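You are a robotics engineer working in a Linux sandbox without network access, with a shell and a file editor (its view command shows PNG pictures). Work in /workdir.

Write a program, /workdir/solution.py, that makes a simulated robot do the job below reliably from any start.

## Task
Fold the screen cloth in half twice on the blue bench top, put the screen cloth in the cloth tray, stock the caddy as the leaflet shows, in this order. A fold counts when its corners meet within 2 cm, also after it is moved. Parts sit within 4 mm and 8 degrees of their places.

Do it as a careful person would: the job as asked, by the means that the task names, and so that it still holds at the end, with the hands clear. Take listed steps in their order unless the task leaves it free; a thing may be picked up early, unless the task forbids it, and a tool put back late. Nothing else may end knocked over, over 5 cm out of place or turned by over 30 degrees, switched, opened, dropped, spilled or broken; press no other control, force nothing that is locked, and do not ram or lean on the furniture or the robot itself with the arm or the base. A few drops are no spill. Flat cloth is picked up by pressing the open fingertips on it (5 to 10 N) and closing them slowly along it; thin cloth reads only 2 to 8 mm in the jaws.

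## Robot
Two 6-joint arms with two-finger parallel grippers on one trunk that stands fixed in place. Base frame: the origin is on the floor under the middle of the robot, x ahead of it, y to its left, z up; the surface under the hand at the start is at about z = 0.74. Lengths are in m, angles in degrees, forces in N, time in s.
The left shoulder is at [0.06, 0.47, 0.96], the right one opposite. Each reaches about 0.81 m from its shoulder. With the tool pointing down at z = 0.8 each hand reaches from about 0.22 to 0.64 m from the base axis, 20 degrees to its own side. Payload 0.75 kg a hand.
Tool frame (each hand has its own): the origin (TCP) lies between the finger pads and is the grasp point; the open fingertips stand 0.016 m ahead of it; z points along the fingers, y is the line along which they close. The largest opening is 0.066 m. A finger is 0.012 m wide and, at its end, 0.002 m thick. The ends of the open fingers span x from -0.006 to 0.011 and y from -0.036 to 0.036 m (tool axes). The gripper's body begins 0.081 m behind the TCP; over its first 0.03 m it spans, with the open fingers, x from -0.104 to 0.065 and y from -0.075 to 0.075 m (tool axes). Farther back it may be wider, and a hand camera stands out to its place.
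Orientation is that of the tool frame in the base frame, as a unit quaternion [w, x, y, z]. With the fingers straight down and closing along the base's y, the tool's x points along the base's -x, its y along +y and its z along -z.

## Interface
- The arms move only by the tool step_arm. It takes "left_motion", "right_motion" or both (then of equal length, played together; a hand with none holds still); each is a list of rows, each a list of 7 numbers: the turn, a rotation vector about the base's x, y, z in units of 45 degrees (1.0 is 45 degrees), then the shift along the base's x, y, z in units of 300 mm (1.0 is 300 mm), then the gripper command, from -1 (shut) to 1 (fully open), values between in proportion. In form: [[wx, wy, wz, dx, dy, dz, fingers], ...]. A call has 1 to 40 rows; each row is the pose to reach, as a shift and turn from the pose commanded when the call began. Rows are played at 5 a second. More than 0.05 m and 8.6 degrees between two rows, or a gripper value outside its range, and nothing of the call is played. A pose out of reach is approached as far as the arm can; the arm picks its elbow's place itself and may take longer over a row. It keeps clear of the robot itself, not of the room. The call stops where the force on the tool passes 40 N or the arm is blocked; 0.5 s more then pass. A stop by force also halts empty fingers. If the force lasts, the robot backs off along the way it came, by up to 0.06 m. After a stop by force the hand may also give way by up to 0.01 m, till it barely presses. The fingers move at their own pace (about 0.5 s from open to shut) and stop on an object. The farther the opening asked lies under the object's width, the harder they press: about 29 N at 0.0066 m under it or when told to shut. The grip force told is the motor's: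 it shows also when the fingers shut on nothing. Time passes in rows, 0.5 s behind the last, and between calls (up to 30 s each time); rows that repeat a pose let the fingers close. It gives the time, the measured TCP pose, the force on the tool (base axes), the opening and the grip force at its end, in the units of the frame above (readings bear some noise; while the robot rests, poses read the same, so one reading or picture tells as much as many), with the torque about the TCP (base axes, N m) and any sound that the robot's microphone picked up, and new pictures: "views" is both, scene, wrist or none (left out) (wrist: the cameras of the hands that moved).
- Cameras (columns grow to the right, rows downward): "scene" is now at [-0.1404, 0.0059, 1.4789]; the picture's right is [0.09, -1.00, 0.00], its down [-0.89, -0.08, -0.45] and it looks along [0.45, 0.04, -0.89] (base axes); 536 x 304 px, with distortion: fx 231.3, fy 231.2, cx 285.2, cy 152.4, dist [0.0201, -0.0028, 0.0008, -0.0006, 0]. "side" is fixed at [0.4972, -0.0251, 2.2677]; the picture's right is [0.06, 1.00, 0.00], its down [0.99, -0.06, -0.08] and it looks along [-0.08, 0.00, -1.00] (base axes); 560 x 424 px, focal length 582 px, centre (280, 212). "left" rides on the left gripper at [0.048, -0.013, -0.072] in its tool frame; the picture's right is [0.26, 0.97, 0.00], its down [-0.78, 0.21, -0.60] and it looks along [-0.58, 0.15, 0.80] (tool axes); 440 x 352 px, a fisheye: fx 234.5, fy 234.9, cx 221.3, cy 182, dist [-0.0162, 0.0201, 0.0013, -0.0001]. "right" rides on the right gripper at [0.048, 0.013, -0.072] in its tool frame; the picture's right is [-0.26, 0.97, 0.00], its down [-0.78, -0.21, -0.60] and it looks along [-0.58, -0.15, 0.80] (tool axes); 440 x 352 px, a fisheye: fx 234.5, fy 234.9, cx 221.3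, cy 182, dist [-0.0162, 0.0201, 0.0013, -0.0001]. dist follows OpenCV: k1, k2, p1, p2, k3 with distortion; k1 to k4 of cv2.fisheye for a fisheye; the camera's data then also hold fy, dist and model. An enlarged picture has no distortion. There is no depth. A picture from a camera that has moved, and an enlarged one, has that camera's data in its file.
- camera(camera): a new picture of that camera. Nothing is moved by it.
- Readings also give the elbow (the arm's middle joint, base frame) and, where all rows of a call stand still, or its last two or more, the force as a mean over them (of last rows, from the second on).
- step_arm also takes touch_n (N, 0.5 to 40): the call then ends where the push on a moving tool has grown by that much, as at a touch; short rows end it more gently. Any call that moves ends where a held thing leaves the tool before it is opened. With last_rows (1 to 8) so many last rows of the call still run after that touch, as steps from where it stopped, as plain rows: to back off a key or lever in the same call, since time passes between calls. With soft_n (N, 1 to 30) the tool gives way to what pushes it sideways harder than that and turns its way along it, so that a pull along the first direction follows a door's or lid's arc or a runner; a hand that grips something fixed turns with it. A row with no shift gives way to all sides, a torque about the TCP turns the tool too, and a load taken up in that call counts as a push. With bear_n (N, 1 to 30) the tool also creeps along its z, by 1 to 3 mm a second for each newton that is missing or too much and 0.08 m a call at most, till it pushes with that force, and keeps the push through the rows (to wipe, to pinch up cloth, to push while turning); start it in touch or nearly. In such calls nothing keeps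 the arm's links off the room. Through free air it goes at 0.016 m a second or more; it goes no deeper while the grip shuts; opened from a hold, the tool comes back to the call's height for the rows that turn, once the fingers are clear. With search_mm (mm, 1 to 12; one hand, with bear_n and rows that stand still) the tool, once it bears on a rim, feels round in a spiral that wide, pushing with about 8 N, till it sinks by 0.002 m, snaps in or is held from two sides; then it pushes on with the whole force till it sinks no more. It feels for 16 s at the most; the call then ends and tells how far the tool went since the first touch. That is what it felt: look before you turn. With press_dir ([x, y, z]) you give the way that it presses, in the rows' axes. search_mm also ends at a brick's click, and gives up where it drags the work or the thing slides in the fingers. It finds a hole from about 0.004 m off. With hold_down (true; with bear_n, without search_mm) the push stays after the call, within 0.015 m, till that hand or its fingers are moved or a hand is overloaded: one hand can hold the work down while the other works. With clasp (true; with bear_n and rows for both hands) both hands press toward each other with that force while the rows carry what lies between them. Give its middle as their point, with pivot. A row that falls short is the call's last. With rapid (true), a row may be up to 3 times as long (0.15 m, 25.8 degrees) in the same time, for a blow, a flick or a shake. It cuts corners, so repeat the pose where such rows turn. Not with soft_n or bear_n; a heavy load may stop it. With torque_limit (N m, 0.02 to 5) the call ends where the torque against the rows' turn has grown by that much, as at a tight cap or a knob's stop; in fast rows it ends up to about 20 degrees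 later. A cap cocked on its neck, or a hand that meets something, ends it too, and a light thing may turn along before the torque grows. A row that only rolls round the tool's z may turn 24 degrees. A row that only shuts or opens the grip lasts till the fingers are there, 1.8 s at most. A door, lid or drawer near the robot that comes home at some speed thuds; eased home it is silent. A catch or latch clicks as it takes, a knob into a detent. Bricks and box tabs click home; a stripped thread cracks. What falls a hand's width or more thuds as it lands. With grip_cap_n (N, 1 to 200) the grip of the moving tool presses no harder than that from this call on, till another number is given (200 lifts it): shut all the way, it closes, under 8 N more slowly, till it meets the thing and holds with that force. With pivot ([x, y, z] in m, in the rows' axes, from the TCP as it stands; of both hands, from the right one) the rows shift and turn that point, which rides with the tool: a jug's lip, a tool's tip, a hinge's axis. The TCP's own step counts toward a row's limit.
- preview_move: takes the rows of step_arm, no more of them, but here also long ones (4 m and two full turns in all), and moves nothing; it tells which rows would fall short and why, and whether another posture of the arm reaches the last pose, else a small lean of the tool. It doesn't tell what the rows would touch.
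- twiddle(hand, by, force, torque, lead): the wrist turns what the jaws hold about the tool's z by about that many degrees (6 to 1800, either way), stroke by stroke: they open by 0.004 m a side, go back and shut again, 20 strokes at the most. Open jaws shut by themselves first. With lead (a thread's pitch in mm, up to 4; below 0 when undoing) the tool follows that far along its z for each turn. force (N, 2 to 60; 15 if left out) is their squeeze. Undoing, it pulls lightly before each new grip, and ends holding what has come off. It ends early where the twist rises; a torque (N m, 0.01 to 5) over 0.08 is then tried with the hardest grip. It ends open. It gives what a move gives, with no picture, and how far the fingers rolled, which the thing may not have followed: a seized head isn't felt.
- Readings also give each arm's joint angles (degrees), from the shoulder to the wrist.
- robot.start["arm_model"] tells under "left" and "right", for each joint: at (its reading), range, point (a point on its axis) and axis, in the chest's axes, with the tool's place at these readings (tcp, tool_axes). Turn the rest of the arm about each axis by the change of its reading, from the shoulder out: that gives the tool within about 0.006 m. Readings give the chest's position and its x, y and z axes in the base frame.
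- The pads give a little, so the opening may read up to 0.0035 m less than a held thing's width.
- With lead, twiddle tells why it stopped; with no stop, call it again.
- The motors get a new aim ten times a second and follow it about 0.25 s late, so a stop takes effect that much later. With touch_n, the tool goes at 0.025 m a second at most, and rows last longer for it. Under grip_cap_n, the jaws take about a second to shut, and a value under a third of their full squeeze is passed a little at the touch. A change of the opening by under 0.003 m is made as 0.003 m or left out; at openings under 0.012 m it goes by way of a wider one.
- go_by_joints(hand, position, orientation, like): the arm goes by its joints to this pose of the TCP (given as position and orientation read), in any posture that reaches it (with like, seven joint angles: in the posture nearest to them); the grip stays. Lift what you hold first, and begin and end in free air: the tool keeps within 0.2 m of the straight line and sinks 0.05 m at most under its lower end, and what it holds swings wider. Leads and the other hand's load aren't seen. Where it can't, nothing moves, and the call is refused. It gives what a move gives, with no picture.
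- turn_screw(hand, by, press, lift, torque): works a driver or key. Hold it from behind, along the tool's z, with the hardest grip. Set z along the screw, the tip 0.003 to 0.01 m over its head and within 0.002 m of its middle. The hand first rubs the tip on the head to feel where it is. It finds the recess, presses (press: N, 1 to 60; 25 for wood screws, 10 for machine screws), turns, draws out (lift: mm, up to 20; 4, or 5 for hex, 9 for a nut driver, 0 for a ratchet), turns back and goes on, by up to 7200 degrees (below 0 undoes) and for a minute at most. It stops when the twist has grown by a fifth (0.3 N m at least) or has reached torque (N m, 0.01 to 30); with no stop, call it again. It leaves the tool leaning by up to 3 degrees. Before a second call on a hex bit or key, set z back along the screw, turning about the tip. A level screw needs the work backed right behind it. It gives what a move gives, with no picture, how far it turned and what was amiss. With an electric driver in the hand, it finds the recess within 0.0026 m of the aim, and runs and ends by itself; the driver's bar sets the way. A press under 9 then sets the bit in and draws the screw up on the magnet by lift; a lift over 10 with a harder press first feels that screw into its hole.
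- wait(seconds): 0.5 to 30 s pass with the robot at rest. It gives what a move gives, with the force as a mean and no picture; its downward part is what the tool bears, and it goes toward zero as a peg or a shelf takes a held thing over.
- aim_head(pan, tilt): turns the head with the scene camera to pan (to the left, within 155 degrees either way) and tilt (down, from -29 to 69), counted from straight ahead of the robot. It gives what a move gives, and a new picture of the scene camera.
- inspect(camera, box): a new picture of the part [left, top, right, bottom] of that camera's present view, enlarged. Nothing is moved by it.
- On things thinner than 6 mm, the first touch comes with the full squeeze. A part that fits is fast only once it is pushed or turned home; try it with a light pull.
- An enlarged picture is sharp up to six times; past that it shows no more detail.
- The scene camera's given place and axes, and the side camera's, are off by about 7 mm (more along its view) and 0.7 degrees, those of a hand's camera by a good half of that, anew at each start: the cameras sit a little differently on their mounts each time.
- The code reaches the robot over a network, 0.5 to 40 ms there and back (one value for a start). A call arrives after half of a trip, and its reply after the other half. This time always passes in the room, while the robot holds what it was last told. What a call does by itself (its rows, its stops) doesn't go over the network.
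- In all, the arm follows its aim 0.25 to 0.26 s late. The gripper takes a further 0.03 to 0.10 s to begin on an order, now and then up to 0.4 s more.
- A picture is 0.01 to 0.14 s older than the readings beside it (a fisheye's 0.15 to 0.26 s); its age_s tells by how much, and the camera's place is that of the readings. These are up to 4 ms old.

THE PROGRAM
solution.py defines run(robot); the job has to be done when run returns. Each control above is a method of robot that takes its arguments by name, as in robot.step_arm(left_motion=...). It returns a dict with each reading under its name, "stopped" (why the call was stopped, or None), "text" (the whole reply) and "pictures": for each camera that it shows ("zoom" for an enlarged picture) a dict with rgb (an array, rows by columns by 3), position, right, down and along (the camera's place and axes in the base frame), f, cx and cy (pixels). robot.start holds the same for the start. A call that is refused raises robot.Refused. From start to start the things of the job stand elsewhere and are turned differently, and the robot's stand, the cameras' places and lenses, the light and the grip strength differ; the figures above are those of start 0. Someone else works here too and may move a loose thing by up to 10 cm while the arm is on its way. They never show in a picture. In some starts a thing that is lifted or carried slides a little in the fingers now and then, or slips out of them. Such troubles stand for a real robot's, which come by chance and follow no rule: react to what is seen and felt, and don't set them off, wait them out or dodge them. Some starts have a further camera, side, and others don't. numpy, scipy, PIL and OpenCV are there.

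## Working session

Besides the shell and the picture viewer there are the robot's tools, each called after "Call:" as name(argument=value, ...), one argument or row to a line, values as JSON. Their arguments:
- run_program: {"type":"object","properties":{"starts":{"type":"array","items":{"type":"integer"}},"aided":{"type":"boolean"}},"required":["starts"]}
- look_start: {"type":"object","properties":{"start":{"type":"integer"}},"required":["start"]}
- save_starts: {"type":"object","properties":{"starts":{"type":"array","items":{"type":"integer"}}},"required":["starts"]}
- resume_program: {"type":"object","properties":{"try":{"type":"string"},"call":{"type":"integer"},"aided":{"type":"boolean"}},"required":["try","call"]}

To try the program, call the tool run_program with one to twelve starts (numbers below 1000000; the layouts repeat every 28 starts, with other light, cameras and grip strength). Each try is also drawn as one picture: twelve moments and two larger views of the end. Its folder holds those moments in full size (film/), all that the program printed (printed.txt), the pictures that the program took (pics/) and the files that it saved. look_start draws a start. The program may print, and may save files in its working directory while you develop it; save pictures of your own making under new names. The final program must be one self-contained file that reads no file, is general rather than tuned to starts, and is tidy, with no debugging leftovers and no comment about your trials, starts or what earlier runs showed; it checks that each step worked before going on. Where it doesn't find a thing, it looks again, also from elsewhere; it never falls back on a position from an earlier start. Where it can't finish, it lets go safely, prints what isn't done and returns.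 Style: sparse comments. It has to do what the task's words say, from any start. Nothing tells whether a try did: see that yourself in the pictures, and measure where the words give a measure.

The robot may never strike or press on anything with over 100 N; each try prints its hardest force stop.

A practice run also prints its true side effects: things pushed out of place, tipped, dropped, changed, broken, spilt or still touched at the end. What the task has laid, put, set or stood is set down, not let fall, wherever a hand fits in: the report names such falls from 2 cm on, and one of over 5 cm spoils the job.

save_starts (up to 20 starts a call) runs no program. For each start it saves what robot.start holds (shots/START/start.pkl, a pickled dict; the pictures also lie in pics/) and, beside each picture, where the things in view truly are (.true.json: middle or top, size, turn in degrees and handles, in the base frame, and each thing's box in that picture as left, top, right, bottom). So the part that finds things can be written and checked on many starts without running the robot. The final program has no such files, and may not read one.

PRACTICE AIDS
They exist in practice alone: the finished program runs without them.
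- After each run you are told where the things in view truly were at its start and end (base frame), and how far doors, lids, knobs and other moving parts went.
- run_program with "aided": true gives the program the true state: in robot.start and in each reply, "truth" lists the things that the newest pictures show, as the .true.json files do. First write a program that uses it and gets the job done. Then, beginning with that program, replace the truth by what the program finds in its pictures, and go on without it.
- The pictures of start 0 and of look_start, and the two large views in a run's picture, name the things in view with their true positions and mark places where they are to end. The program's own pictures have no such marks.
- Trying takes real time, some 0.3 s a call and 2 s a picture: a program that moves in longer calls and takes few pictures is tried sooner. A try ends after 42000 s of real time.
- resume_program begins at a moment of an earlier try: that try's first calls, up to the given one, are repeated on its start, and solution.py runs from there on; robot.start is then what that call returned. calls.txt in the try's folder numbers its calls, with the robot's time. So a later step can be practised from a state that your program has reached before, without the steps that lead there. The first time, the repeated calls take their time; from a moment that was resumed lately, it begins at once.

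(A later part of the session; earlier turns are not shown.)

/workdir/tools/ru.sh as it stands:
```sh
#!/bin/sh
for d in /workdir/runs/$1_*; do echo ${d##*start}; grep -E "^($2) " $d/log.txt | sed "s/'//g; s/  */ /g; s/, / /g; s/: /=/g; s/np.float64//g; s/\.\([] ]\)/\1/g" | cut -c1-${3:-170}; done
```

Call:
run_program(
  starts=[165,152,167,154,142,144,179,153,161,145,158,146],
  aided=true,
)

```text
start 165: the program ran to its end; ended at 243 s after 114 calls; force stops 2, the hardest at 40 N; side effects: none; picture: runs/081_start165/film.png
truly, at the start (base frame, m): screen cloth middle [0.437, 0.023, 0.741], its own corners [[0.287, 0.172, 0.741], [0.287, -0.126, 0.741], [0.586, -0.121, 0.742], [0.584, 0.168, 0.741]], 99% lying open; blue bench top top [0.535, 0.025, 0.74], turned -90.0 degrees; cloth tray inside top [0.385, 0.36, 0.744], turned -90.0 degrees; cleaning caddy middle [0.483, -0.25, 0.754], turned 74.0 degrees; solvent bottle middle [0.263, -0.158, 0.793], turned -45.0 degrees; screen spray middle [0.259, -0.321, 0.794], turned 25.0 degrees; finger cot tube middle [0.354, -0.44, 0.775], turned -103.0 degrees; air blower middle [0.24, -0.394, 0.794], turned 101.0 degrees; swab tube middle [0.278, -0.258, 0.783], turned -22.0 degrees; lens brush middle [0.348, -0.358, 0.78], turned 124.0 degrees; inspection torch middle [0.37, -0.501, 0.782], turned 43.0 degrees; sticker tub middle [0.337, -0.151, 0.769], turned 112.0 degrees; leaflet middle [0.746, -0.27, 0.873], turned -92.0 degrees; cloth tray middle [0.385, 0.36, 0.752], turned -90.0 degrees
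truly, at the end (base frame, m): screen cloth middle [0.31, 0.1, 0.755], its own corners [[0.457, 0.136, 0.743], [0.234, 0.156, 0.741], [0.274, 0.096, 0.74], [0.459, 0.125, 0.742]], 42% lying open; blue bench top top [0.535, 0.025, 0.74], turned -90.0 degrees; cloth tray inside top [0.385, 0.36, 0.744], turned -90.0 degrees; cleaning caddy middle [0.268, -0.023, 0.754], turned 103.0 degrees; solvent bottle middle [0.245, -0.245, 0.759], turned 143.0 degrees; screen spray middle [0.259, -0.321, 0.794], turned 25.0 degrees; finger cot tube middle [0.354, -0.44, 0.775], turned -103.0 degrees; air blower middle [0.24, -0.394, 0.794], turned 101.0 degrees; swab tube middle [0.279, -0.258, 0.783], turned -22.0 degrees; lens brush middle [0.348, -0.358, 0.78], turned 124.0 degrees; inspection torch middle [0.37, -0.501, 0.782], turned 43.0 degrees; sticker tub middle [0.341, -0.152, 0.769], turned 103.0 degrees; cloth tray middle [0.385, 0.36, 0.752], turned -90.0 degrees; red lead middle [0.342, -0.915, 0.742]
Stopped: the folded strip is not to be seen. Not done: folding the cloth, putting it in the tray, stocking the screen spray, stocking the solvent bottle, stocking the air blower, stocking the finger cot tube, stocking the sticker tub, stocking the inspection torch, stocking the lens brush, stocking the swab tube.

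start 152: the program ran to its end; ended at 425 s after 293 calls; force stops 0; side effects: none; picture: runs/081_start152/film.png
truly, at the start (base frame, m): screen cloth middle [0.349, 0.152, 0.741], its own corners [[0.192, 0.293, 0.741], [0.207, -0.004, 0.741], [0.505, 0.016, 0.742], [0.488, 0.304, 0.741]], 100% lying open; blue bench top top [0.535, 0.125, 0.74], turned -90.0 degrees; cloth tray inside top [0.385, 0.46, 0.744], turned -90.0 degrees; cleaning caddy middle [0.508, -0.132, 0.754], turned -95.0 degrees; solvent bottle middle [0.233, -0.319, 0.793], turned -108.0 degrees; screen spray middle [0.429, -0.371, 0.794], turned -19.0 degrees; finger cot tube middle [0.327, -0.307, 0.775], turned -68.0 degrees; air blower middle [0.236, -0.238, 0.794], turned 32.0 degrees; swab tube middle [0.372, -0.219, 0.783], turned -176.0 degrees; lens brush middle [0.336, -0.16, 0.78], turned -105.0 degrees; inspection torch middle [0.222, -0.15, 0.782], turned -155.0 degrees; sticker tub middle [0.344, -0.044, 0.769], turned -70.0 degrees; leaflet middle [0.711, -0.135, 0.873], turned -91.0 degrees; cloth tray middle [0.385, 0.46, 0.752], turned -90.0 degrees
truly, at the end (base frame, m): screen cloth middle [0.378, 0.488, 0.748], its own corners [[0.449, 0.416, 0.747], [0.446, 0.413, 0.754], [0.444, 0.425, 0.76], [0.444, 0.42, 0.745]], 26% lying open; blue bench top top [0.535, 0.125, 0.74], turned -90.0 degrees; cloth tray inside top [0.385, 0.46, 0.744], turned -90.0 degrees; cleaning caddy middle [0.508, -0.132, 0.754], turned -95.0 degrees; solvent bottle middle [0.545, -0.048, 0.798], turned -177.0 degrees; screen spray middle [0.541, -0.107, 0.799], turned 3.0 degrees; finger cot tube middle [0.536, -0.16, 0.78], turned -48.0 degrees; air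 blower middle [0.532, -0.222, 0.799], turned 57.0 degrees; swab tube middle [0.481, -0.041, 0.788], turned -169.0 degrees; lens brush middle [0.477, -0.1, 0.785], turned -128.0 degrees; inspection torch middle [0.473, -0.155, 0.787], turned -131.0 degrees; sticker tub middle [0.466, -0.215, 0.774], turned -94.0 degrees; cloth tray middle [0.385, 0.46, 0.752], turned -90.0 degrees; red lead middle [0.342, -0.815, 0.742]; red power plug middle [0.49, -0.78, 0.745], turned -90.0 degrees; red usb plug middle [0.488, -0.85, 0.744], turned -90.0 degrees

start 167: the program ran to its end; ended at 428 s after 281 calls; force stops 0; side effects: none; picture: runs/081_start167/film.png
truly, at the start (base frame, m): screen cloth middle [0.394, 0.067, 0.741], its own corners [[0.22, 0.186, 0.741], [0.274, -0.107, 0.741], [0.567, -0.047, 0.742], [0.512, 0.236, 0.741]], 100% lying open; blue bench top top [0.535, 0.025, 0.74], turned -90.0 degrees; cloth tray inside top [0.385, 0.36, 0.744], turned -90.0 degrees; cleaning caddy middle [0.486, -0.272, 0.754], turned -84.0 degrees; solvent bottle middle [0.353, -0.367, 0.793], turned -72.0 degrees; screen spray middle [0.224, -0.494, 0.794], turned -83.0 degrees; finger cot tube middle [0.303, -0.444, 0.775], turned 75.0 degrees; air blower middle [0.4, -0.517, 0.794], turned 96.0 degrees; swab tube middle [0.355, -0.255, 0.783], turned -151.0 degrees; lens brush middle [0.351, -0.315, 0.78], turned 90.0 degrees; inspection torch middle [0.328, -0.171, 0.782], turned 86.0 degrees; sticker tub middle [0.22, -0.246, 0.769], turned -54.0 degrees; leaflet middle [0.713, -0.184, 0.873], turned -84.0 degrees; cloth tray middle [0.385, 0.36, 0.752], turned -90.0 degrees
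truly, at the end (base frame, m): screen cloth middle [0.384, 0.374, 0.748], its own corners [[0.456, 0.303, 0.747], [0.454, 0.303, 0.754], [0.454, 0.313, 0.758], [0.453, 0.306, 0.745]], 27% lying open; blue bench top top [0.535, 0.025, 0.74], turned -90.0 degrees; cloth tray inside top [0.385, 0.36, 0.744], turned -90.0 degrees; cleaning caddy middle [0.486, -0.272, 0.754], turned -84.0 degrees; solvent bottle middle [0.507, -0.183, 0.798], turned -68.0 degrees; screen spray middle [0.514, -0.24, 0.799], turned -48.0 degrees; finger cot tube middle [0.519, -0.295, 0.78], turned 130.0 degrees; air blower middle [0.525, -0.355, 0.799], turned 119.0 degrees; swab tube middle [0.443, -0.189, 0.788], turned -151.0 degrees; lens brush middle [0.449, -0.247, 0.785], turned 113.0 degrees; inspection torch middle [0.456, -0.3, 0.787], turned 61.0 degrees; sticker tub middle [0.461, -0.36, 0.774], turned -42.0 degrees; cloth tray middle [0.385, 0.36, 0.752], turned -90.0 degrees; red lead middle [0.342, -0.915, 0.742]; red power plug middle [0.49, -0.88, 0.745], turned -90.0 degrees

start 154: the program ran to its end; ended at 563 s after 378 calls; force stops 0; side effects: none; picture: runs/081_start154/film.png
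truly, at the start (base frame, m): screen cloth middle [0.368, 0.153, 0.741], its own corners [[0.193, 0.272, 0.741], [0.248, -0.021, 0.741], [0.541, 0.039, 0.742], [0.486, 0.322, 0.741]], 100% lying open; blue bench top top [0.535, 0.125, 0.74], turned -90.0 degrees; cloth tray inside top [0.385, 0.46, 0.744], turned -90.0 degrees; cleaning caddy middle [0.511, -0.208, 0.754], turned -101.0 degrees; solvent bottle middle [0.384, -0.248, 0.793], turned -149.0 degrees; screen spray middle [0.277, -0.182, 0.794], turned -45.0 degrees; finger cot tube middle [0.344, -0.182, 0.775], turned 98.0 degrees; air blower middle [0.362, -0.045, 0.794], turned 105.0 degrees; swab tube middle [0.209, -0.012, 0.783], turned 150.0 degrees; lens brush middle [0.224, -0.096, 0.78], turned -2.0 degrees; inspection torch middle [0.318, -0.275, 0.782], turned 176.0 degrees; sticker tub middle [0.383, -0.396, 0.769], turned -143.0 degrees; leaflet middle [0.724, -0.099, 0.873], turned -86.0 degrees
truly, at the end (base frame, m): screen cloth middle [0.378, 0.484, 0.749], its own corners [[0.464, 0.455, 0.745], [0.47, 0.423, 0.748], [0.471, 0.435, 0.746], [0.448, 0.439, 0.745]], 27% lying open; blue bench top top [0.535, 0.125, 0.74], turned -90.0 degrees; cloth tray inside top [0.385, 0.46, 0.744], turned -90.0 degrees; cleaning caddy middle [0.511, -0.208, 0.754], turned -101.0 degrees; solvent bottle middle [0.556, -0.128, 0.798], turned 78.0 degrees; screen spray middle [0.546, -0.185, 0.799], turned -69.0 degrees; finger cot tube middle [0.538, -0.239, 0.78], turned 110.0 degrees; air blower middle [0.524, -0.299, 0.799], turned 70.0 degrees; swab tube middle [0.494, -0.116, 0.788], turned -102.0 degrees; lens brush middle [0.482, -0.173, 0.785], turned 57.0 degrees; inspection torch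 middle [0.474, -0.225, 0.787], turned 171.0 degrees; sticker tub middle [0.462, -0.286, 0.774], turned -131.0 degrees; cloth tray middle [0.385, 0.46, 0.752], turned -90.0 degrees; red lead middle [0.342, -0.815, 0.742]; red power plug middle [0.49, -0.78, 0.745], turned -90.0 degrees; red usb plug middle [0.488, -0.85, 0.744], turned -90.0 degrees

start 142: the program ran to its end; ended at 220 s after 145 calls; force stops 0; side effects: none; picture: runs/081_start142/film.png
truly, at the start (base frame, m): screen cloth middle [0.481, -0.008, 0.741], its own corners [[0.313, 0.12, 0.741], [0.352, -0.175, 0.741], [0.647, -0.131, 0.742], [0.608, 0.154, 0.741]], 100% lying open; blue bench top top [0.585, -0.025, 0.74], turned -90.0 degrees; cloth tray inside top [0.435, 0.31, 0.744], turned -90.0 degrees; cleaning caddy middle [0.577, -0.279, 0.754], turned -90.0 degrees; solvent bottle middle [0.414, -0.362, 0.793], turned -158.0 degrees; screen spray middle [0.302, -0.28, 0.794], turned 130.0 degrees; finger cot tube middle [0.563, -0.492, 0.775], turned -1.0 degrees; air blower middle [0.291, -0.413, 0.794], turned 99.0 degrees; swab tube middle [0.467, -0.485, 0.783], turned -121.0 degrees; lens brush middle [0.428, -0.276, 0.78], turned -69.0 degrees; inspection torch middle [0.362, -0.579, 0.782], turned 43.0 degrees; sticker tub middle [0.374, -0.207, 0.769], turned -63.0 degrees; cloth tray middle [0.435, 0.31, 0.752], turned -90.0 degrees
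truly, at the end (base frame, m): screen cloth middle [0.464, 0.073, 0.746], its own corners [[0.544, 0.145, 0.742], [0.55, 0.141, 0.751], [0.385, 0.076, 0.756], [0.54, 0.14, 0.741]], 26% lying open; blue bench top top [0.585, -0.025, 0.74], turned -90.0 degrees; cloth tray inside top [0.435, 0.31, 0.744], turned -90.0 degrees; cleaning caddy middle [0.577, -0.279, 0.754], turned -90.0 degrees; solvent bottle middle [0.414, -0.362, 0.793], turned -158.0 degrees; screen spray middle [0.302, -0.28, 0.794], turned 130.0 degrees; finger cot tube middle [0.563, -0.492, 0.775], turned -1.0 degrees; air blower middle [0.291, -0.413, 0.794], turned 99.0 degrees; swab tube middle [0.467, -0.485, 0.783], turned -121.0 degrees; lens brush middle [0.428, -0.276, 0.78], turned -69.0 degrees; inspection torch middle [0.362, -0.579, 0.782], turned 43.0 degrees; sticker tub middle [0.374, -0.207, 0.769], turned -63.0 degrees; cloth tray middle [0.435, 0.31, 0.752], turned -90.0 degrees
Stopped: the folded cloth's corner is not to be seen. Not done: putting it in the tray, stocking the screen spray, stocking the solvent bottle, stocking the air blower, stocking the finger cot tube, stocking the sticker tub, stocking the inspection torch, stocking the lens brush, stocking the swab tube.

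start 144: the program ran to its end; ended at 548 s after 360 calls; force stops 0; side effects: none; picture: runs/081_start144/film.png
truly, at the start (base frame, m): screen cloth middle [0.408, 0.162, 0.741], its own corners [[0.249, 0.301, 0.741], [0.268, 0.004, 0.741], [0.566, 0.028, 0.742], [0.545, 0.316, 0.741]], 100% lying open; blue bench top top [0.535, 0.125, 0.74], turned -90.0 degrees; cloth tray inside top [0.385, 0.46, 0.744], turned -90.0 degrees; cleaning caddy middle [0.465, -0.237, 0.754], turned -92.0 degrees; solvent bottle middle [0.212, -0.112, 0.793], turned -21.0 degrees; screen spray middle [0.48, -0.032, 0.794], turned -90.0 degrees; finger cot tube middle [0.293, -0.414, 0.775], turned 147.0 degrees; air blower middle [0.338, -0.203, 0.794], turned -84.0 degrees; swab tube middle [0.289, -0.329, 0.783], turned 60.0 degrees; lens brush middle [0.314, -0.14, 0.78], turned -93.0 degrees; inspection torch middle [0.256, -0.038, 0.782], turned 156.0 degrees; sticker tub middle [0.225, -0.371, 0.769], turned -43.0 degrees; leaflet middle [0.702, -0.089, 0.873], turned -78.0 degrees; cloth tray middle [0.385, 0.46, 0.752], turned -90.0 degrees
truly, at the end (base frame, m): screen cloth middle [0.377, 0.468, 0.75], its own corners [[0.47, 0.459, 0.745], [0.483, 0.457, 0.746], [0.481, 0.443, 0.751], [0.453, 0.451, 0.745]], 26% lying open; blue bench top top [0.535, 0.125, 0.74], turned -90.0 degrees; cloth tray inside top [0.385, 0.46, 0.744], turned -90.0 degrees; cleaning caddy middle [0.465, -0.237, 0.754], turned -92.0 degrees; solvent bottle middle [0.497, -0.151, 0.798], turned 86.0 degrees; screen spray middle [0.496, -0.21, 0.799], turned -112.0 degrees; finger cot tube middle [0.495, -0.263, 0.78], turned -166.0 degrees; air blower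 middle [0.492, -0.325, 0.799], turned -128.0 degrees; swab tube middle [0.434, -0.148, 0.788], turned 72.0 degrees; lens brush middle [0.433, -0.207, 0.785], turned -79.0 degrees; inspection torch middle [0.43, -0.262, 0.787], turned 121.0 degrees; sticker tub middle [0.429, -0.322, 0.774], turned -21.0 degrees; cloth tray middle [0.385, 0.46, 0.752], turned -90.0 degrees; red lead middle [0.342, -0.815, 0.742]; red power plug middle [0.49, -0.78, 0.745], turned -90.0 degrees; red usb plug middle [0.488, -0.85, 0.744], turned -90.0 degrees

start 179: the program ran to its end; ended at 488 s after 325 calls; force stops 0; side effects: none; picture: runs/081_start179/film.png
truly, at the start (base frame, m): screen cloth middle [0.395, 0.195, 0.741], its own corners [[0.235, 0.333, 0.741], [0.256, 0.036, 0.741], [0.554, 0.062, 0.742], [0.531, 0.35, 0.741]], 100% lying open; blue bench top top [0.535, 0.175, 0.74], turned -90.0 degrees; cloth tray inside top [0.385, 0.51, 0.744], turned -90.0 degrees; cleaning caddy middle [0.422, -0.049, 0.754], turned -177.0 degrees; solvent bottle middle [0.464, -0.297, 0.793], turned -41.0 degrees; screen spray middle [0.249, -0.109, 0.794], turned -102.0 degrees; finger cot tube middle [0.285, -0.393, 0.775], turned -169.0 degrees; air blower middle [0.25, -0.183, 0.794], turned -151.0 degrees; swab tube middle [0.261, -0.28, 0.783], turned -174.0 degrees; lens brush middle [0.224, -0.006, 0.78], turned 94.0 degrees; inspection torch middle [0.389, -0.315, 0.782], turned -103.0 degrees; sticker tub middle [0.361, -0.199, 0.769], turned 160.0 degrees; cloth tray middle [0.385, 0.51, 0.752], turned -90.0 degrees
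truly, at the end (base frame, m): screen cloth middle [0.383, 0.538, 0.75], its own corners [[0.464, 0.495, 0.745], [0.451, 0.479, 0.753], [0.476, 0.492, 0.749], [0.439, 0.478, 0.746]], 26% lying open; blue bench top top [0.535, 0.175, 0.74], turned -90.0 degrees; cloth tray inside top [0.385, 0.51, 0.744], turned -90.0 degrees; cleaning caddy middle [0.422, -0.049, 0.754], turned -177.0 degrees; solvent bottle middle [0.512, -0.077, 0.798], turned -43.0 degrees; screen spray middle [0.452, -0.079, 0.799], turned -120.0 degrees; finger cot tube middle [0.399, -0.081, 0.78], turned -162.0 degrees; air blower middle [0.336, -0.086, 0.799], turned -133.0 degrees; swab tube middle [0.509, -0.011, 0.788], turned 117.0 degrees; lens brush middle [0.45, -0.013, 0.785], turned -47.0 degrees; inspection torch middle [0.395, -0.017, 0.787], turned -73.0 degrees; sticker tub middle [0.336, -0.019, 0.774], turned 177.0 degrees; cloth tray middle [0.385, 0.51, 0.752], turned -90.0 degrees; red lead middle [0.342, -0.765, 0.742]; red power plug middle [0.49, -0.73, 0.745], turned -90.0 degrees; red usb plug middle [0.488, -0.8, 0.744], turned -90.0 degrees

start 153: the program ran to its end; ended at 189 s after 114 calls; force stops 1, the hardest at 48 N; side effects: none; picture: runs/081_start153/film.png
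truly, at the start (base frame, m): screen cloth middle [0.431, 0.151, 0.741], its own corners [[0.252, 0.264, 0.741], [0.317, -0.027, 0.741], [0.608, 0.043, 0.742], [0.543, 0.324, 0.741]], 100% lying open; blue bench top top [0.535, 0.125, 0.74], turned -90.0 degrees; cloth tray inside top [0.385, 0.46, 0.744], turned -90.0 degrees; cleaning caddy middle [0.472, -0.172, 0.754], turned -92.0 degrees; solvent bottle middle [0.342, -0.077, 0.793], turned -86.0 degrees; screen spray middle [0.338, -0.431, 0.794], turned -49.0 degrees; finger cot tube middle [0.345, -0.168, 0.775], turned -21.0 degrees; air blower middle [0.256, -0.334, 0.794], turned 72.0 degrees; swab tube middle [0.23, -0.096, 0.783], turned 22.0 degrees; lens brush middle [0.288, -0.23, 0.78], turned -86.0 degrees; inspection torch middle [0.328, -0.281, 0.782], turned 94.0 degrees; sticker tub middle [0.421, -0.399, 0.769], turned 11.0 degrees; leaflet middle [0.735, -0.096, 0.873], turned -96.0 degrees
truly, at the end (base frame, m): screen cloth middle [0.396, 0.107, 0.743], its own corners [[0.54, 0.189, 0.741], [0.279, 0.186, 0.741], [0.246, 0.154, 0.741], [0.542, 0.155, 0.742]], 52% lying open; blue bench top top [0.535, 0.125, 0.74], turned -90.0 degrees; cloth tray inside top [0.385, 0.46, 0.744], turned -90.0 degrees; cleaning caddy middle [0.472, -0.172, 0.754], turned -92.0 degrees; solvent bottle middle [0.342, -0.077, 0.793], turned -86.0 degrees; screen spray middle [0.338, -0.431, 0.794], turned -49.0 degrees; finger cot tube middle [0.345, -0.168, 0.775], turned -21.0 degrees; air blower middle [0.256, -0.334, 0.794], turned 72.0 degrees; swab tube middle [0.23, -0.096, 0.783], turned 22.0 degrees; lens brush middle [0.288, -0.23, 0.78], turned -86.0 degrees; inspection torch middle [0.328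, -0.281, 0.782], turned 94.0 degrees; sticker tub middle [0.421, -0.399, 0.769], turned 11.0 degrees; cloth tray middle [0.385, 0.46, 0.752], turned -90.0 degrees; red lead middle [0.342, -0.815, 0.742]; red power plug middle [0.49, -0.78, 0.745], turned -90.0 degrees; red usb plug middle [0.488, -0.85, 0.744], turned -90.0 degrees
Stopped: the strip's two layers could not be pinched. Not done: folding the cloth, putting it in the tray, stocking the screen spray, stocking the solvent bottle, stocking the air blower, stocking the finger cot tube, stocking the sticker tub, stocking the inspection torch, stocking the lens brush, stocking the swab tube.

start 161: the program ran to its end; ended at 615 s after 399 calls; force stops 0; side effects: none; picture: runs/081_start161/film.png
truly, at the start (base frame, m): screen cloth middle [0.412, 0.213, 0.741], its own corners [[0.248, 0.346, 0.741], [0.278, 0.05, 0.741], [0.575, 0.085, 0.742], [0.543, 0.372, 0.741]], 100% lying open; blue bench top top [0.535, 0.175, 0.74], turned -90.0 degrees; cloth tray inside top [0.385, 0.51, 0.744], turned -90.0 degrees; cleaning caddy middle [0.525, -0.125, 0.754], turned -81.0 degrees; solvent bottle middle [0.397, -0.008, 0.793], turned 28.0 degrees; screen spray middle [0.332, -0.146, 0.794], turned 57.0 degrees; finger cot tube middle [0.352, -0.213, 0.775], turned 65.0 degrees; air blower middle [0.218, -0.168, 0.794], turned -100.0 degrees; swab tube middle [0.284, -0.286, 0.783], turned 72.0 degrees; lens brush middle [0.307, -0.069, 0.78], turned -36.0 degrees; inspection torch middle [0.294, -0.206, 0.782], turned -155.0 degrees; sticker tub middle [0.247, -0.035, 0.769], turned 18.0 degrees; cloth tray middle [0.385, 0.51, 0.752], turned -90.0 degrees
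truly, at the end (base frame, m): screen cloth middle [0.384, 0.502, 0.749], its own corners [[0.422, 0.446, 0.758], [0.432, 0.447, 0.755], [0.446, 0.431, 0.756], [0.44, 0.42, 0.746]], 26% lying open; blue bench top top [0.535, 0.175, 0.74], turned -90.0 degrees; cloth tray inside top [0.385, 0.51, 0.744], turned -90.0 degrees; cleaning caddy middle [0.525, -0.125, 0.754], turned -81.0 degrees; solvent bottle middle [0.543, -0.034, 0.798], turned -83.0 degrees; screen spray middle [0.551, -0.091, 0.799], turned 34.0 degrees; finger cot tube middle [0.56, -0.145, 0.78], turned 117.0 degrees; air blower middle [0.569, -0.204, 0.799], turned 104.0 degrees; swab tube middle [0.479, -0.043, 0.788], turned 89.0 degrees; lens brush middle [0.487, -0.103, 0.785], turned -14.0 degrees; inspection torch middle [0.496, -0.155, 0.787], turned -168.0 degrees; sticker tub middle [0.505, -0.215, 0.774], turned 31.0 degrees; cloth tray middle [0.385, 0.51, 0.752], turned -90.0 degrees; red lead middle [0.342, -0.765, 0.742]; red power plug middle [0.49, -0.73, 0.745], turned -90.0 degrees; red usb plug middle [0.488, -0.8, 0.744], turned -90.0 degrees

start 145: the program ran to its end; ended at 489 s after 320 calls; force stops 0; side effects: none; picture: runs/081_start145/film.png
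truly, at the start (base frame, m): screen cloth middle [0.521, -0.015, 0.741], its own corners [[0.369, 0.131, 0.741], [0.374, -0.166, 0.741], [0.672, -0.156, 0.742], [0.665, 0.132, 0.741]], 100% lying open; blue bench top top [0.635, -0.025, 0.74], turned -90.0 degrees; cloth tray inside top [0.485, 0.31, 0.744], turned -90.0 degrees; cleaning caddy middle [0.605, -0.385, 0.754], turned -91.0 degrees; solvent bottle middle [0.486, -0.205, 0.793], turned -89.0 degrees; screen spray middle [0.385, -0.201, 0.794], turned -32.0 degrees; finger cot tube middle [0.404, -0.441, 0.775], turned -43.0 degrees; air blower middle [0.486, -0.333, 0.794], turned 82.0 degrees; swab tube middle [0.344, -0.476, 0.783], turned 170.0 degrees; lens brush middle [0.526, -0.542, 0.78], turned -161.0 degrees; inspection torch middle [0.494, -0.4, 0.782], turned 153.0 degrees; sticker tub middle [0.381, -0.376, 0.769], turned -63.0 degrees; cloth tray middle [0.485, 0.31, 0.752], turned -90.0 degrees
truly, at the end (base frame, m): screen cloth middle [0.478, 0.32, 0.748], its own corners [[0.563, 0.27, 0.747], [0.56, 0.266, 0.747], [0.559, 0.267, 0.752], [0.559, 0.273, 0.745]], 26% lying open; blue bench top top [0.635, -0.025, 0.74], turned -90.0 degrees; cloth tray inside top [0.485, 0.31, 0.744], turned -90.0 degrees; cleaning caddy middle [0.605, -0.385, 0.754], turned -91.0 degrees; solvent bottle middle [0.637, -0.297, 0.798], turned -135.0 degrees; screen spray middle [0.636, -0.356, 0.799], turned -61.0 degrees; finger cot tube middle [0.635, -0.411, 0.78], turned 8.0 degrees; air blower middle [0.633, -0.473, 0.799], turned 14.0 degrees; swab tube middle [0.573, -0.298, 0.788], turned -171.0 degrees; lens brush middle [0.572, -0.355, 0.785], turned -78.0 degrees; inspection torch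 middle [0.571, -0.411, 0.787], turned 151.0 degrees; sticker tub middle [0.57, -0.471, 0.774], turned -79.0 degrees; cloth tray middle [0.485, 0.31, 0.752], turned -90.0 degrees

start 158: the program ran to its end; ended at 544 s after 341 calls; force stops 0; side effects: none; picture: runs/081_start158/film.png
truly, at the start (base frame, m): screen cloth middle [0.49, 0.107, 0.741], its own corners [[0.336, 0.251, 0.741], [0.345, -0.047, 0.741], [0.644, -0.032, 0.742], [0.632, 0.256, 0.741]], 100% lying open; blue bench top top [0.585, 0.075, 0.74], turned -90.0 degrees; cloth tray inside top [0.435, 0.41, 0.744], turned -90.0 degrees; cleaning caddy middle [0.569, -0.259, 0.754], turned -99.0 degrees; solvent bottle middle [0.334, -0.463, 0.793], turned -127.0 degrees; screen spray middle [0.4, -0.434, 0.794], turned -120.0 degrees; finger cot tube middle [0.354, -0.286, 0.775], turned -148.0 degrees; air blower middle [0.296, -0.357, 0.794], turned 49.0 degrees; swab tube middle [0.342, -0.114, 0.783], turned -29.0 degrees; lens brush middle [0.455, -0.205, 0.78], turned 36.0 degrees; inspection torch middle [0.454, -0.121, 0.782], turned -91.0 degrees; sticker tub middle [0.39, -0.174, 0.769], turned -39.0 degrees; cloth tray middle [0.435, 0.41, 0.752], turned -90.0 degrees
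truly, at the end (base frame, m): screen cloth middle [0.429, 0.422, 0.748], its own corners [[0.513, 0.373, 0.747], [0.514, 0.369, 0.75], [0.517, 0.376, 0.753], [0.509, 0.375, 0.745]], 26% lying open; blue bench top top [0.585, 0.075, 0.74], turned -90.0 degrees; cloth tray inside top [0.435, 0.41, 0.744], turned -90.0 degrees; cleaning caddy middle [0.569, -0.259, 0.754], turned -99.0 degrees; solvent bottle middle [0.613, -0.176, 0.798], turned 139.0 degrees; screen spray middle [0.604, -0.236, 0.799], turned -103.0 degrees; finger cot tube middle [0.596, -0.288, 0.78], turned -131.0 degrees; air blower middle [0.586, -0.35, 0.799], turned 36.0 degrees; swab tube middle [0.55, -0.166, 0.788], turned -49.0 degrees; lens brush middle [0.539, -0.226, 0.785], turned 60.0 degrees; inspection torch middle [0.533, -0.28, 0.787], turned -110.0 degrees; sticker tub middle [0.523, -0.337, 0.774], turned -64.0 degrees; cloth tray middle [0.435, 0.41, 0.752], turned -90.0 degrees; red lead middle [0.392, -0.865, 0.742]; red power plug middle [0.54, -0.83, 0.745], turned -90.0 degrees

start 146: the program ran to its end; ended at 499 s after 335 calls; force stops 0; side effects: none; picture: runs/081_start146/film.png
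truly, at the start (base frame, m): screen cloth middle [0.444, 0.119, 0.741], its own corners [[0.29, 0.264, 0.741], [0.299, -0.034, 0.741], [0.597, -0.02, 0.742], [0.587, 0.268, 0.741]], 100% lying open; blue bench top top [0.585, 0.075, 0.74], turned -90.0 degrees; cloth tray inside top [0.435, 0.41, 0.744], turned -90.0 degrees; cleaning caddy middle [0.524, -0.254, 0.754], turned -99.0 degrees; solvent bottle middle [0.371, -0.22, 0.793], turned -8.0 degrees; screen spray middle [0.424, -0.088, 0.794], turned -69.0 degrees; finger cot tube middle [0.331, -0.1, 0.775], turned 79.0 degrees; air blower middle [0.31, -0.399, 0.794], turned 13.0 degrees; swab tube middle [0.398, -0.156, 0.783], turned -130.0 degrees; lens brush middle [0.26, -0.294, 0.78], turned 160.0 degrees; inspection torch middle [0.283, -0.069, 0.782], turned -93.0 degrees; sticker tub middle [0.288, -0.167, 0.769], turned 164.0 degrees
truly, at the end (base frame, m): screen cloth middle [0.427, 0.433, 0.748], its own corners [[0.508, 0.375, 0.747], [0.507, 0.375, 0.754], [0.507, 0.381, 0.758], [0.504, 0.379, 0.745]], 26% lying open; blue bench top top [0.585, 0.075, 0.74], turned -90.0 degrees; cloth tray inside top [0.435, 0.41, 0.744], turned -90.0 degrees; cleaning caddy middle [0.524, -0.254, 0.754], turned -99.0 degrees; solvent bottle middle [0.567, -0.172, 0.798], turned 13.0 degrees; screen spray middle [0.558, -0.23, 0.799], turned -90.0 degrees; finger cot tube middle [0.551, -0.284, 0.78], turned 143.0 degrees; air blower middle [0.542, -0.342, 0.799], turned 11.0 degrees; swab tube middle [0.504, -0.16, 0.788], turned -138.0 degrees; lens brush middle [0.494, -0.22, 0.785], turned -179.0 degrees; inspection torch middle [0.487, -0.272, 0.787], turned -129.0 degrees; sticker tub middle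 [0.477, -0.332, 0.774], turned 129.0 degrees; cloth tray middle [0.435, 0.41, 0.752], turned -90.0 degrees; red lead middle [0.392, -0.865, 0.742]; red power plug middle [0.54, -0.83, 0.745], turned -90.0 degrees
```

```bash
cd /workdir && for s in 165 153 142 154 144 179 161; do echo == $s; grep -E "^(C (f1|far|f2|first|seen|drawn|down)|N (web|plan|hang|lifted|pinch)|STOP|SHORT|MOVED|FAILED|P trouble)" runs/081_start$s/log.txt | sed "s/  */ /g; s/, / /g; s/\.\([] ]\)/\1/g" | cut -c1-125 | head -19; done
```

```text
== 165
N web #37 23.2 [ -0 -25]
MOVED call 38 screen cloth [0.437 0.023 0.741] [0.435 0.012 0.741]
MOVED call 38 cleaning caddy [0.483 -0.249 0.754] [0.478 -0.264 0.754]
N web #50 23.2 [ -0 -25]
MOVED call 51 screen cloth [0.435 0.012 0.741] [0.436 -0.007 0.741]
MOVED call 51 cleaning caddy [0.477 -0.264 0.754] [0.473 -0.284 0.754]
N web #63 23.2 [ -0 -25]
MOVED call 64 screen cloth [0.436 -0.007 0.741] [0.436 -0.02 0.741]
MOVED call 64 cleaning caddy [0.473 -0.284 0.754] [0.468 -0.299 0.754]
N web #76 23.2 [ 6.5 -24.1]
MOVED call 77 cleaning caddy [0.468 -0.299 0.754] [0.47 -0.318 0.754]
N plan #86 [411 91.4] -1.2 19.0 []
N pinch #99 [0.0072 0.0065] [ 2.3 -1.1 0.7 -0.1 0.3 0.4] [ 1.5 -0.4 0.2 0 0 -0.1]
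N hang #102 (137 -22 48) (141 -14 44) (-124 36 32) (-122 -9 18)
STOP call 104 stopped in row 19 (right hand): the force on the tool passed its limit at 40 N (the readings are from after the
STOP call 106 stopped in row 15 (right hand): the force on the tool passed its limit at 40 N (the readings are from after the
C f1 #108 (1 9 1) (-52 47 4) c3,c2 (70 40) (-126 9) None None [nan nan]
FAILED #109 the folded strip is not to be seen
STOP call 110 stopped in row 5 (right hand): the force on the tool changed by as much as was asked; the commanded pose now li
== 153
N plan #34 [407 105.4] -4.4 17.4 []
STOP call 50 stopped in row 5 (right hand): the held thing left the tool; the commanded pose is now the measured one
N pinch #53 [0.0023 0.0019] [0.3 0.5 0.1 0.1 0.2 0.1] [ 6.2 10 2.5 -0.2 0.6 -0.7]
N hang #56 (132 1 41) (150 -2 44) (-142 9 40) (-162 8 58)
C f1 #62 (25 2 0) (24 43 0) c3,c2 (132 63) (-164 42) [-140.7 84.8] [155.9 69.9] [ nan -0.7]
N lifted #72 2.3
N lifted #83 2.7
STOP call 93 stopped in row 4 (left hand): the force on the tool passed its limit at 48 N (the readings are from after the st
N lifted #95 2.7
N lifted #107 1.9
FAILED #109 the strip's two layers could not be pinched
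== 142
N plan #34 [407 81.7] -3.2 19.0 []
N pinch #46 [0.0024 0.0024] [ 1.9 -1.5 0.8 0.2 0.8 0.3] [ 2 -0.7 -0.3 -0.1 0.4 -0.3]
N hang #49 (145 -7 43) (151 -4 42) (-146 23 49) (-147 8 43)
C f1 #55 (5 7 1) (4 4 2) c3,c2 (145 65) (-152 62) [-150.8 69.1] [151 73.4] [ nan -2.1]
N lifted #66 11.0
C far #71 (3 6 1) (87 96 86) c3,c2 (132 65) (-63 -27) [136.2 73.4] [138.3 70.2]
C f2 #78 (3 6 1) (4 3 15) (-152 -74 11) max 174 top 39 c3 (132 65 0) 
C first #89 (3 6 1) (8 2 11) (-152 -74 11) max 177 top 39 c3 (132 65 0) [139.8 71.9] [-0.3 -4.8]
C seen #100 (4 5 1) (11 2 10) (-152 -74 11) max 180 top 40 c3 (132 65 0) [142.3 71.2] [ 0 -5.5] 4.0 3.8
C down #128 (-5 4 1) (-1 10 10) (64 -155 15) max 177 top 40 c3 (192 104 0) 0.0
FAILED #141 the folded cloth's corner is not to be seen
== 154
N plan #34 [426 122.1] 9.2 19.4 ['air blower']
N plan #50 [426 122.1] 9.2 19.4 []
STOP call 65 stopped in row 5 (right hand): the held thing left the tool; the commanded pose is now the measured one
N pinch #71 [0.0025 0.0023] [ 0.3 -0.8 1.6 0.2 0.2 0.3] [ 0.8 7.6 0.4 0.5 0.3 -0.2]
N hang #74 (138 -14 41) (143 -13 41) (-150 13 45) (-149 4 39)
C f1 #80 (8 7 2) (7 8 2) c3,c2 (140 66) (-157 59) [-154.6 68.9] [150.3 73.7] [ nan -1.1]
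N lifted #90 2.9
N lifted #101 2.9
N lifted #112 4.4
C far #117 (-15 22 -1) (-0 -3 4) c3,c2 (87 80) (0 63) [102 73.7] [88.1 98 ]
C f2 #124 (-18 20 0) (20 17 14) (4 17 16) max 41 top 20 c3 (86 81 0) 
C first #137 (-18 20 0) (20 18 13) (4 19 13) max 40 top 20 c3 (86 81 0) [111.8 99 ] [-20 -1.3]
C seen #148 (-18 20 0) (20 20 11) (4 21 12) max 40 top 20 c3 (87 81 0) [111.8 100 ] [-18.5 -1.5] 14.0 8.8
C down #169 (-18 19 0) (15 19 10) (-5 22 14) max 34 top 41 c3 (54 53 4) 3.8
C first #176 (-19 19 0) (15 19 10) (-5 22 14) max 35 top 29 c3 (53 54 4) [72.3 76.3] [-23 1.8]
C seen #187 (-19 19 0) (15 19 9) (-4 23 13) max 35 top 29 c3 (53 54 4) [72.5 77 ] [-22.3 1 ] 8.4 16.9
C drawn #201 (-16 16 0) (15 21 5) (5 21 5) max 32 top 28 c3 (41 61 4) [61.8 86.3] [-10.3 -2.3]
C seen #212 (-16 16 0) (16 22 3) (4 23 1) max 33 top 28 c3 (41 61 4) [62.3 88.5] [-9 -2.3] 8.4 3.2
STOP call 244 stopped in row 5 (right hand): the held thing left the tool; the commanded pose is now the measured one
== 144
N plan #34 [430 109.6] 25.8 7.1 ['screen spray']
N plan #49 [430 109.6] 25.8 7.1 []
N pinch #63 [0.0025 0.0022] [ 0.8 -2.1 1.1 0 0.3 0.6] [ 2.5 8 4.4 0.5 0.4 -0.5]
N hang #66 (136 3 39) (143 4 39) (-147 2 40) (-157 -2 52)
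C f1 #72 (13 5 1) (11 31 0) c3,c2 (134 64) (-162 41) [-152 73.4] [149.5 69.3] [nan 4.2]
N lifted #82 2.2
N lifted #93 3.6
C far #98 (-2 17 -1) (-12 11 0) c3,c2 (53 64) (-51 46) [71.5 69.3] [55.9 80.8]
C f2 #105 (-7 17 0) (-10 10 22) (-15 -14 27) max 42 top 39 c3 (50 69 0) 
C first #116 (-7 17 0) (2 23 11) (-6 -13 25) max 39 top 41 c3 (50 69 0) [53.7 91.3] [-1.8 -1 ]
C seen #126 (-7 17 0) (1 24 10) (-5 -12 23) max 39 top 42 c3 (50 69 0) [53.2 92.8] [-1.5 -1.3] 0.0 2.3
C down #141 (-7 17 0) (-2 26 12) (-0 11 14) max 29 top 43 c3 (59 56 4) 4.3
C first #148 (-5 17 0) (-0 26 12) (3 11 14) max 29 top 42 c3 (57 58 4) [67.3 82.3] [ -8 -15]
C seen #157 (-5 17 0) (-0 27 10) (4 12 13) max 29 top 42 c3 (57 58 4) [67.8 83.3] [ -6.8 -14.8] 0.0 13.6
C drawn #170 (-4 17 0) (1 29 4) (16 14 24) max 32 top 40 c3 (40 61 4) [67.5 89.8] [ -5.5 -23.5]
C seen #180 (-4 16 0) (1 28 4) (17 17 17) max 29 top 40 c3 (40 62 4) [69 91] [ -8 -19.3] 0.0 18.1
C drawn #194 (-8 16 0) (-6 29 2) (4 28 17) max 33 top 31 c3 (30 68 4) [74.8 97.3] [-41.5 -5 ]
C seen #204 (-8 17 0) (-6 30 1) (8 28 6) max 31 top 31 c3 (29 68 4) [56 99.3] [-21.3 -6 ] 0.0 21.5
== 179
N plan #34 [415 135.4] 7.6 8.6 []
N pinch #52 [0.0026 0.0023] [ 0.7 0.6 -0.3 0.4 0.4 0.4] [ 2.4 3.4 0 0.1 0.6 -0.5]
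N hang #55 (143 -4 42) (147 -2 40) (-148 26 43) (-148 3 36)
C f1 #61 (2 9 0) (1 4 2) c3,c2 (147 59) (-151 64) [-150.5 69.1] [150.5 69.3] [nan 3.2]
N lifted #71 3.4
N lifted #82 3.6
C far #87 (-18 27 0) (0 0 9) c3,c2 (113 63) (11 59) [115.5 69.3] [98.5 87.4]
C f2 #94 (-21 26 0) (-11 21 17) (-29 19 18) max 39 top 34 c3 (112 65 0) 
C first #107 (-20 26 0) (-11 22 16) (-21 22 10) max 33 top 34 c3 (112 65 0) [111.5 90.9] [-19.3 -4 ]
C seen #119 (-20 26 0) (-10 22 16) (-22 22 9) max 33 top 34 c3 (112 65 0) [112.7 91.4] [-20 -3.3] 14.0 10.2
C down #134 (-19 25 -1) (-12 23 16) (-25 27 7) max 37 top 48 c3 (59 53 5) 3.4
C first #141 (-18 26 -1) (-11 23 16) (-24 27 8) max 37 top 31 c3 (56 53 5) [58.8 80 ] [-21.5 1.3]
C seen #152 (-18 26 -1) (-9 24 13) (-23 28 6) max 37 top 31 c3 (56 53 5) [57 81.5] [-20.3 -1 ] 8.4 14.5
C drawn #166 (-16 25 -1) (1 11 4) (-19 37 21) max 47 top 35 c3 (52 54 5) [53.8 88 ] [-20.8 -2.8]
C seen #177 (-17 25 -1) (-1 12 7) (-14 37 3) max 40 top 31 c3 (53 54 5) [51.8 91.8] [-9.5 0.3] 8.4 4.9
== 161
N plan #34 [441 128.2] 15.0 10.9 ['solvent bottle']
N plan #50 [441 128.2] 15.0 10.9 []
N pinch #66 [0.0026 0.002] [2.2 0.5 0.3 0.4 0.3 0.6] [ 4.4 6.6 0 -0 0.5 -0.4]
N hang #69 (142 6 42) (151 8 43) (-148 10 28) (-150 3 32)
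C f1 #75 (4 4 2) (4 9 2) c3,c2 (146 58) (-152 68) [-151.3 76.3] [150.5 64.1] [nan 9.2]
N lifted #85 5.1
C far #90 (0 5 1) (-8 6 7) c3,c2 (71 58) (-33 55) [78.5 64.1] [74.1 64.3]
C f2 #97 (0 5 2) (-9 -4 15) (-24 -8 20) max 33 top 21 c3 (71 58 0) 
C first #108 (1 5 2) (-5 -4 9) (-18 -8 17) max 27 top 19 c3 (71 58 0) [73.6 65 ] [-18.5 -14 ]
C seen #118 (1 5 2) (-5 -4 9) (-16 -8 15) max 25 top 17 c3 (71 58 0) [73.4 64.8] [-16.3 -13.8] 0.0 19.5
C drawn #132 (1 5 1) (-7 -1 9) (-14 3 17) max 22 top 18 c3 (69 58 0) [72.1 65.5] [-16.8 -4.5]
C seen #142 (1 5 1) (-6 -0 9) (-13 5 17) max 22 top 18 c3 (69 58 0) [72.1 65.5] [-16 -3.8] 0.0 16.0
C drawn #156 (1 5 2) (-6 2 5) (-15 7 12) max 20 top 20 c3 (67 59 0) [70.1 65.8] [-13.5 0 ]
C seen #167 (1 5 1) (-6 2 5) (-15 8 9) max 20 top 17 c3 (68 58 0) [70.9 66.3] [-13 -0.8] 0.0 13.2
C down #183 (2 3 1) (-13 8 4) (-17 13 7) max 23 top 43 c3 (87 44 5) 4.2
C first #190 (2 3 1) (-13 8 4) (-17 13 6) max 22 top 27 c3 (84 45 5) [85.3 58 ] [-16.3 -1.5]
C seen #200 (2 3 1) (-13 8 3) (-17 13 6) max 22 top 27 c3 (84 45 5) [86.3 57.8] [-16.5 -1.5] 0.0 16.6
C drawn #214 (-16 5 1) (-30 -3 13) (-21 9 30) max 38 top 36 c3 (99 50 5) [98 58] [-24 -6.5]
C seen #223 (-20 4 0) (-31 -3 9) (-15 10 10) max 32 top 28 c3 (100 49 5) [100.3 58 ] [-15.5 0 ] 0.0 15.8
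```

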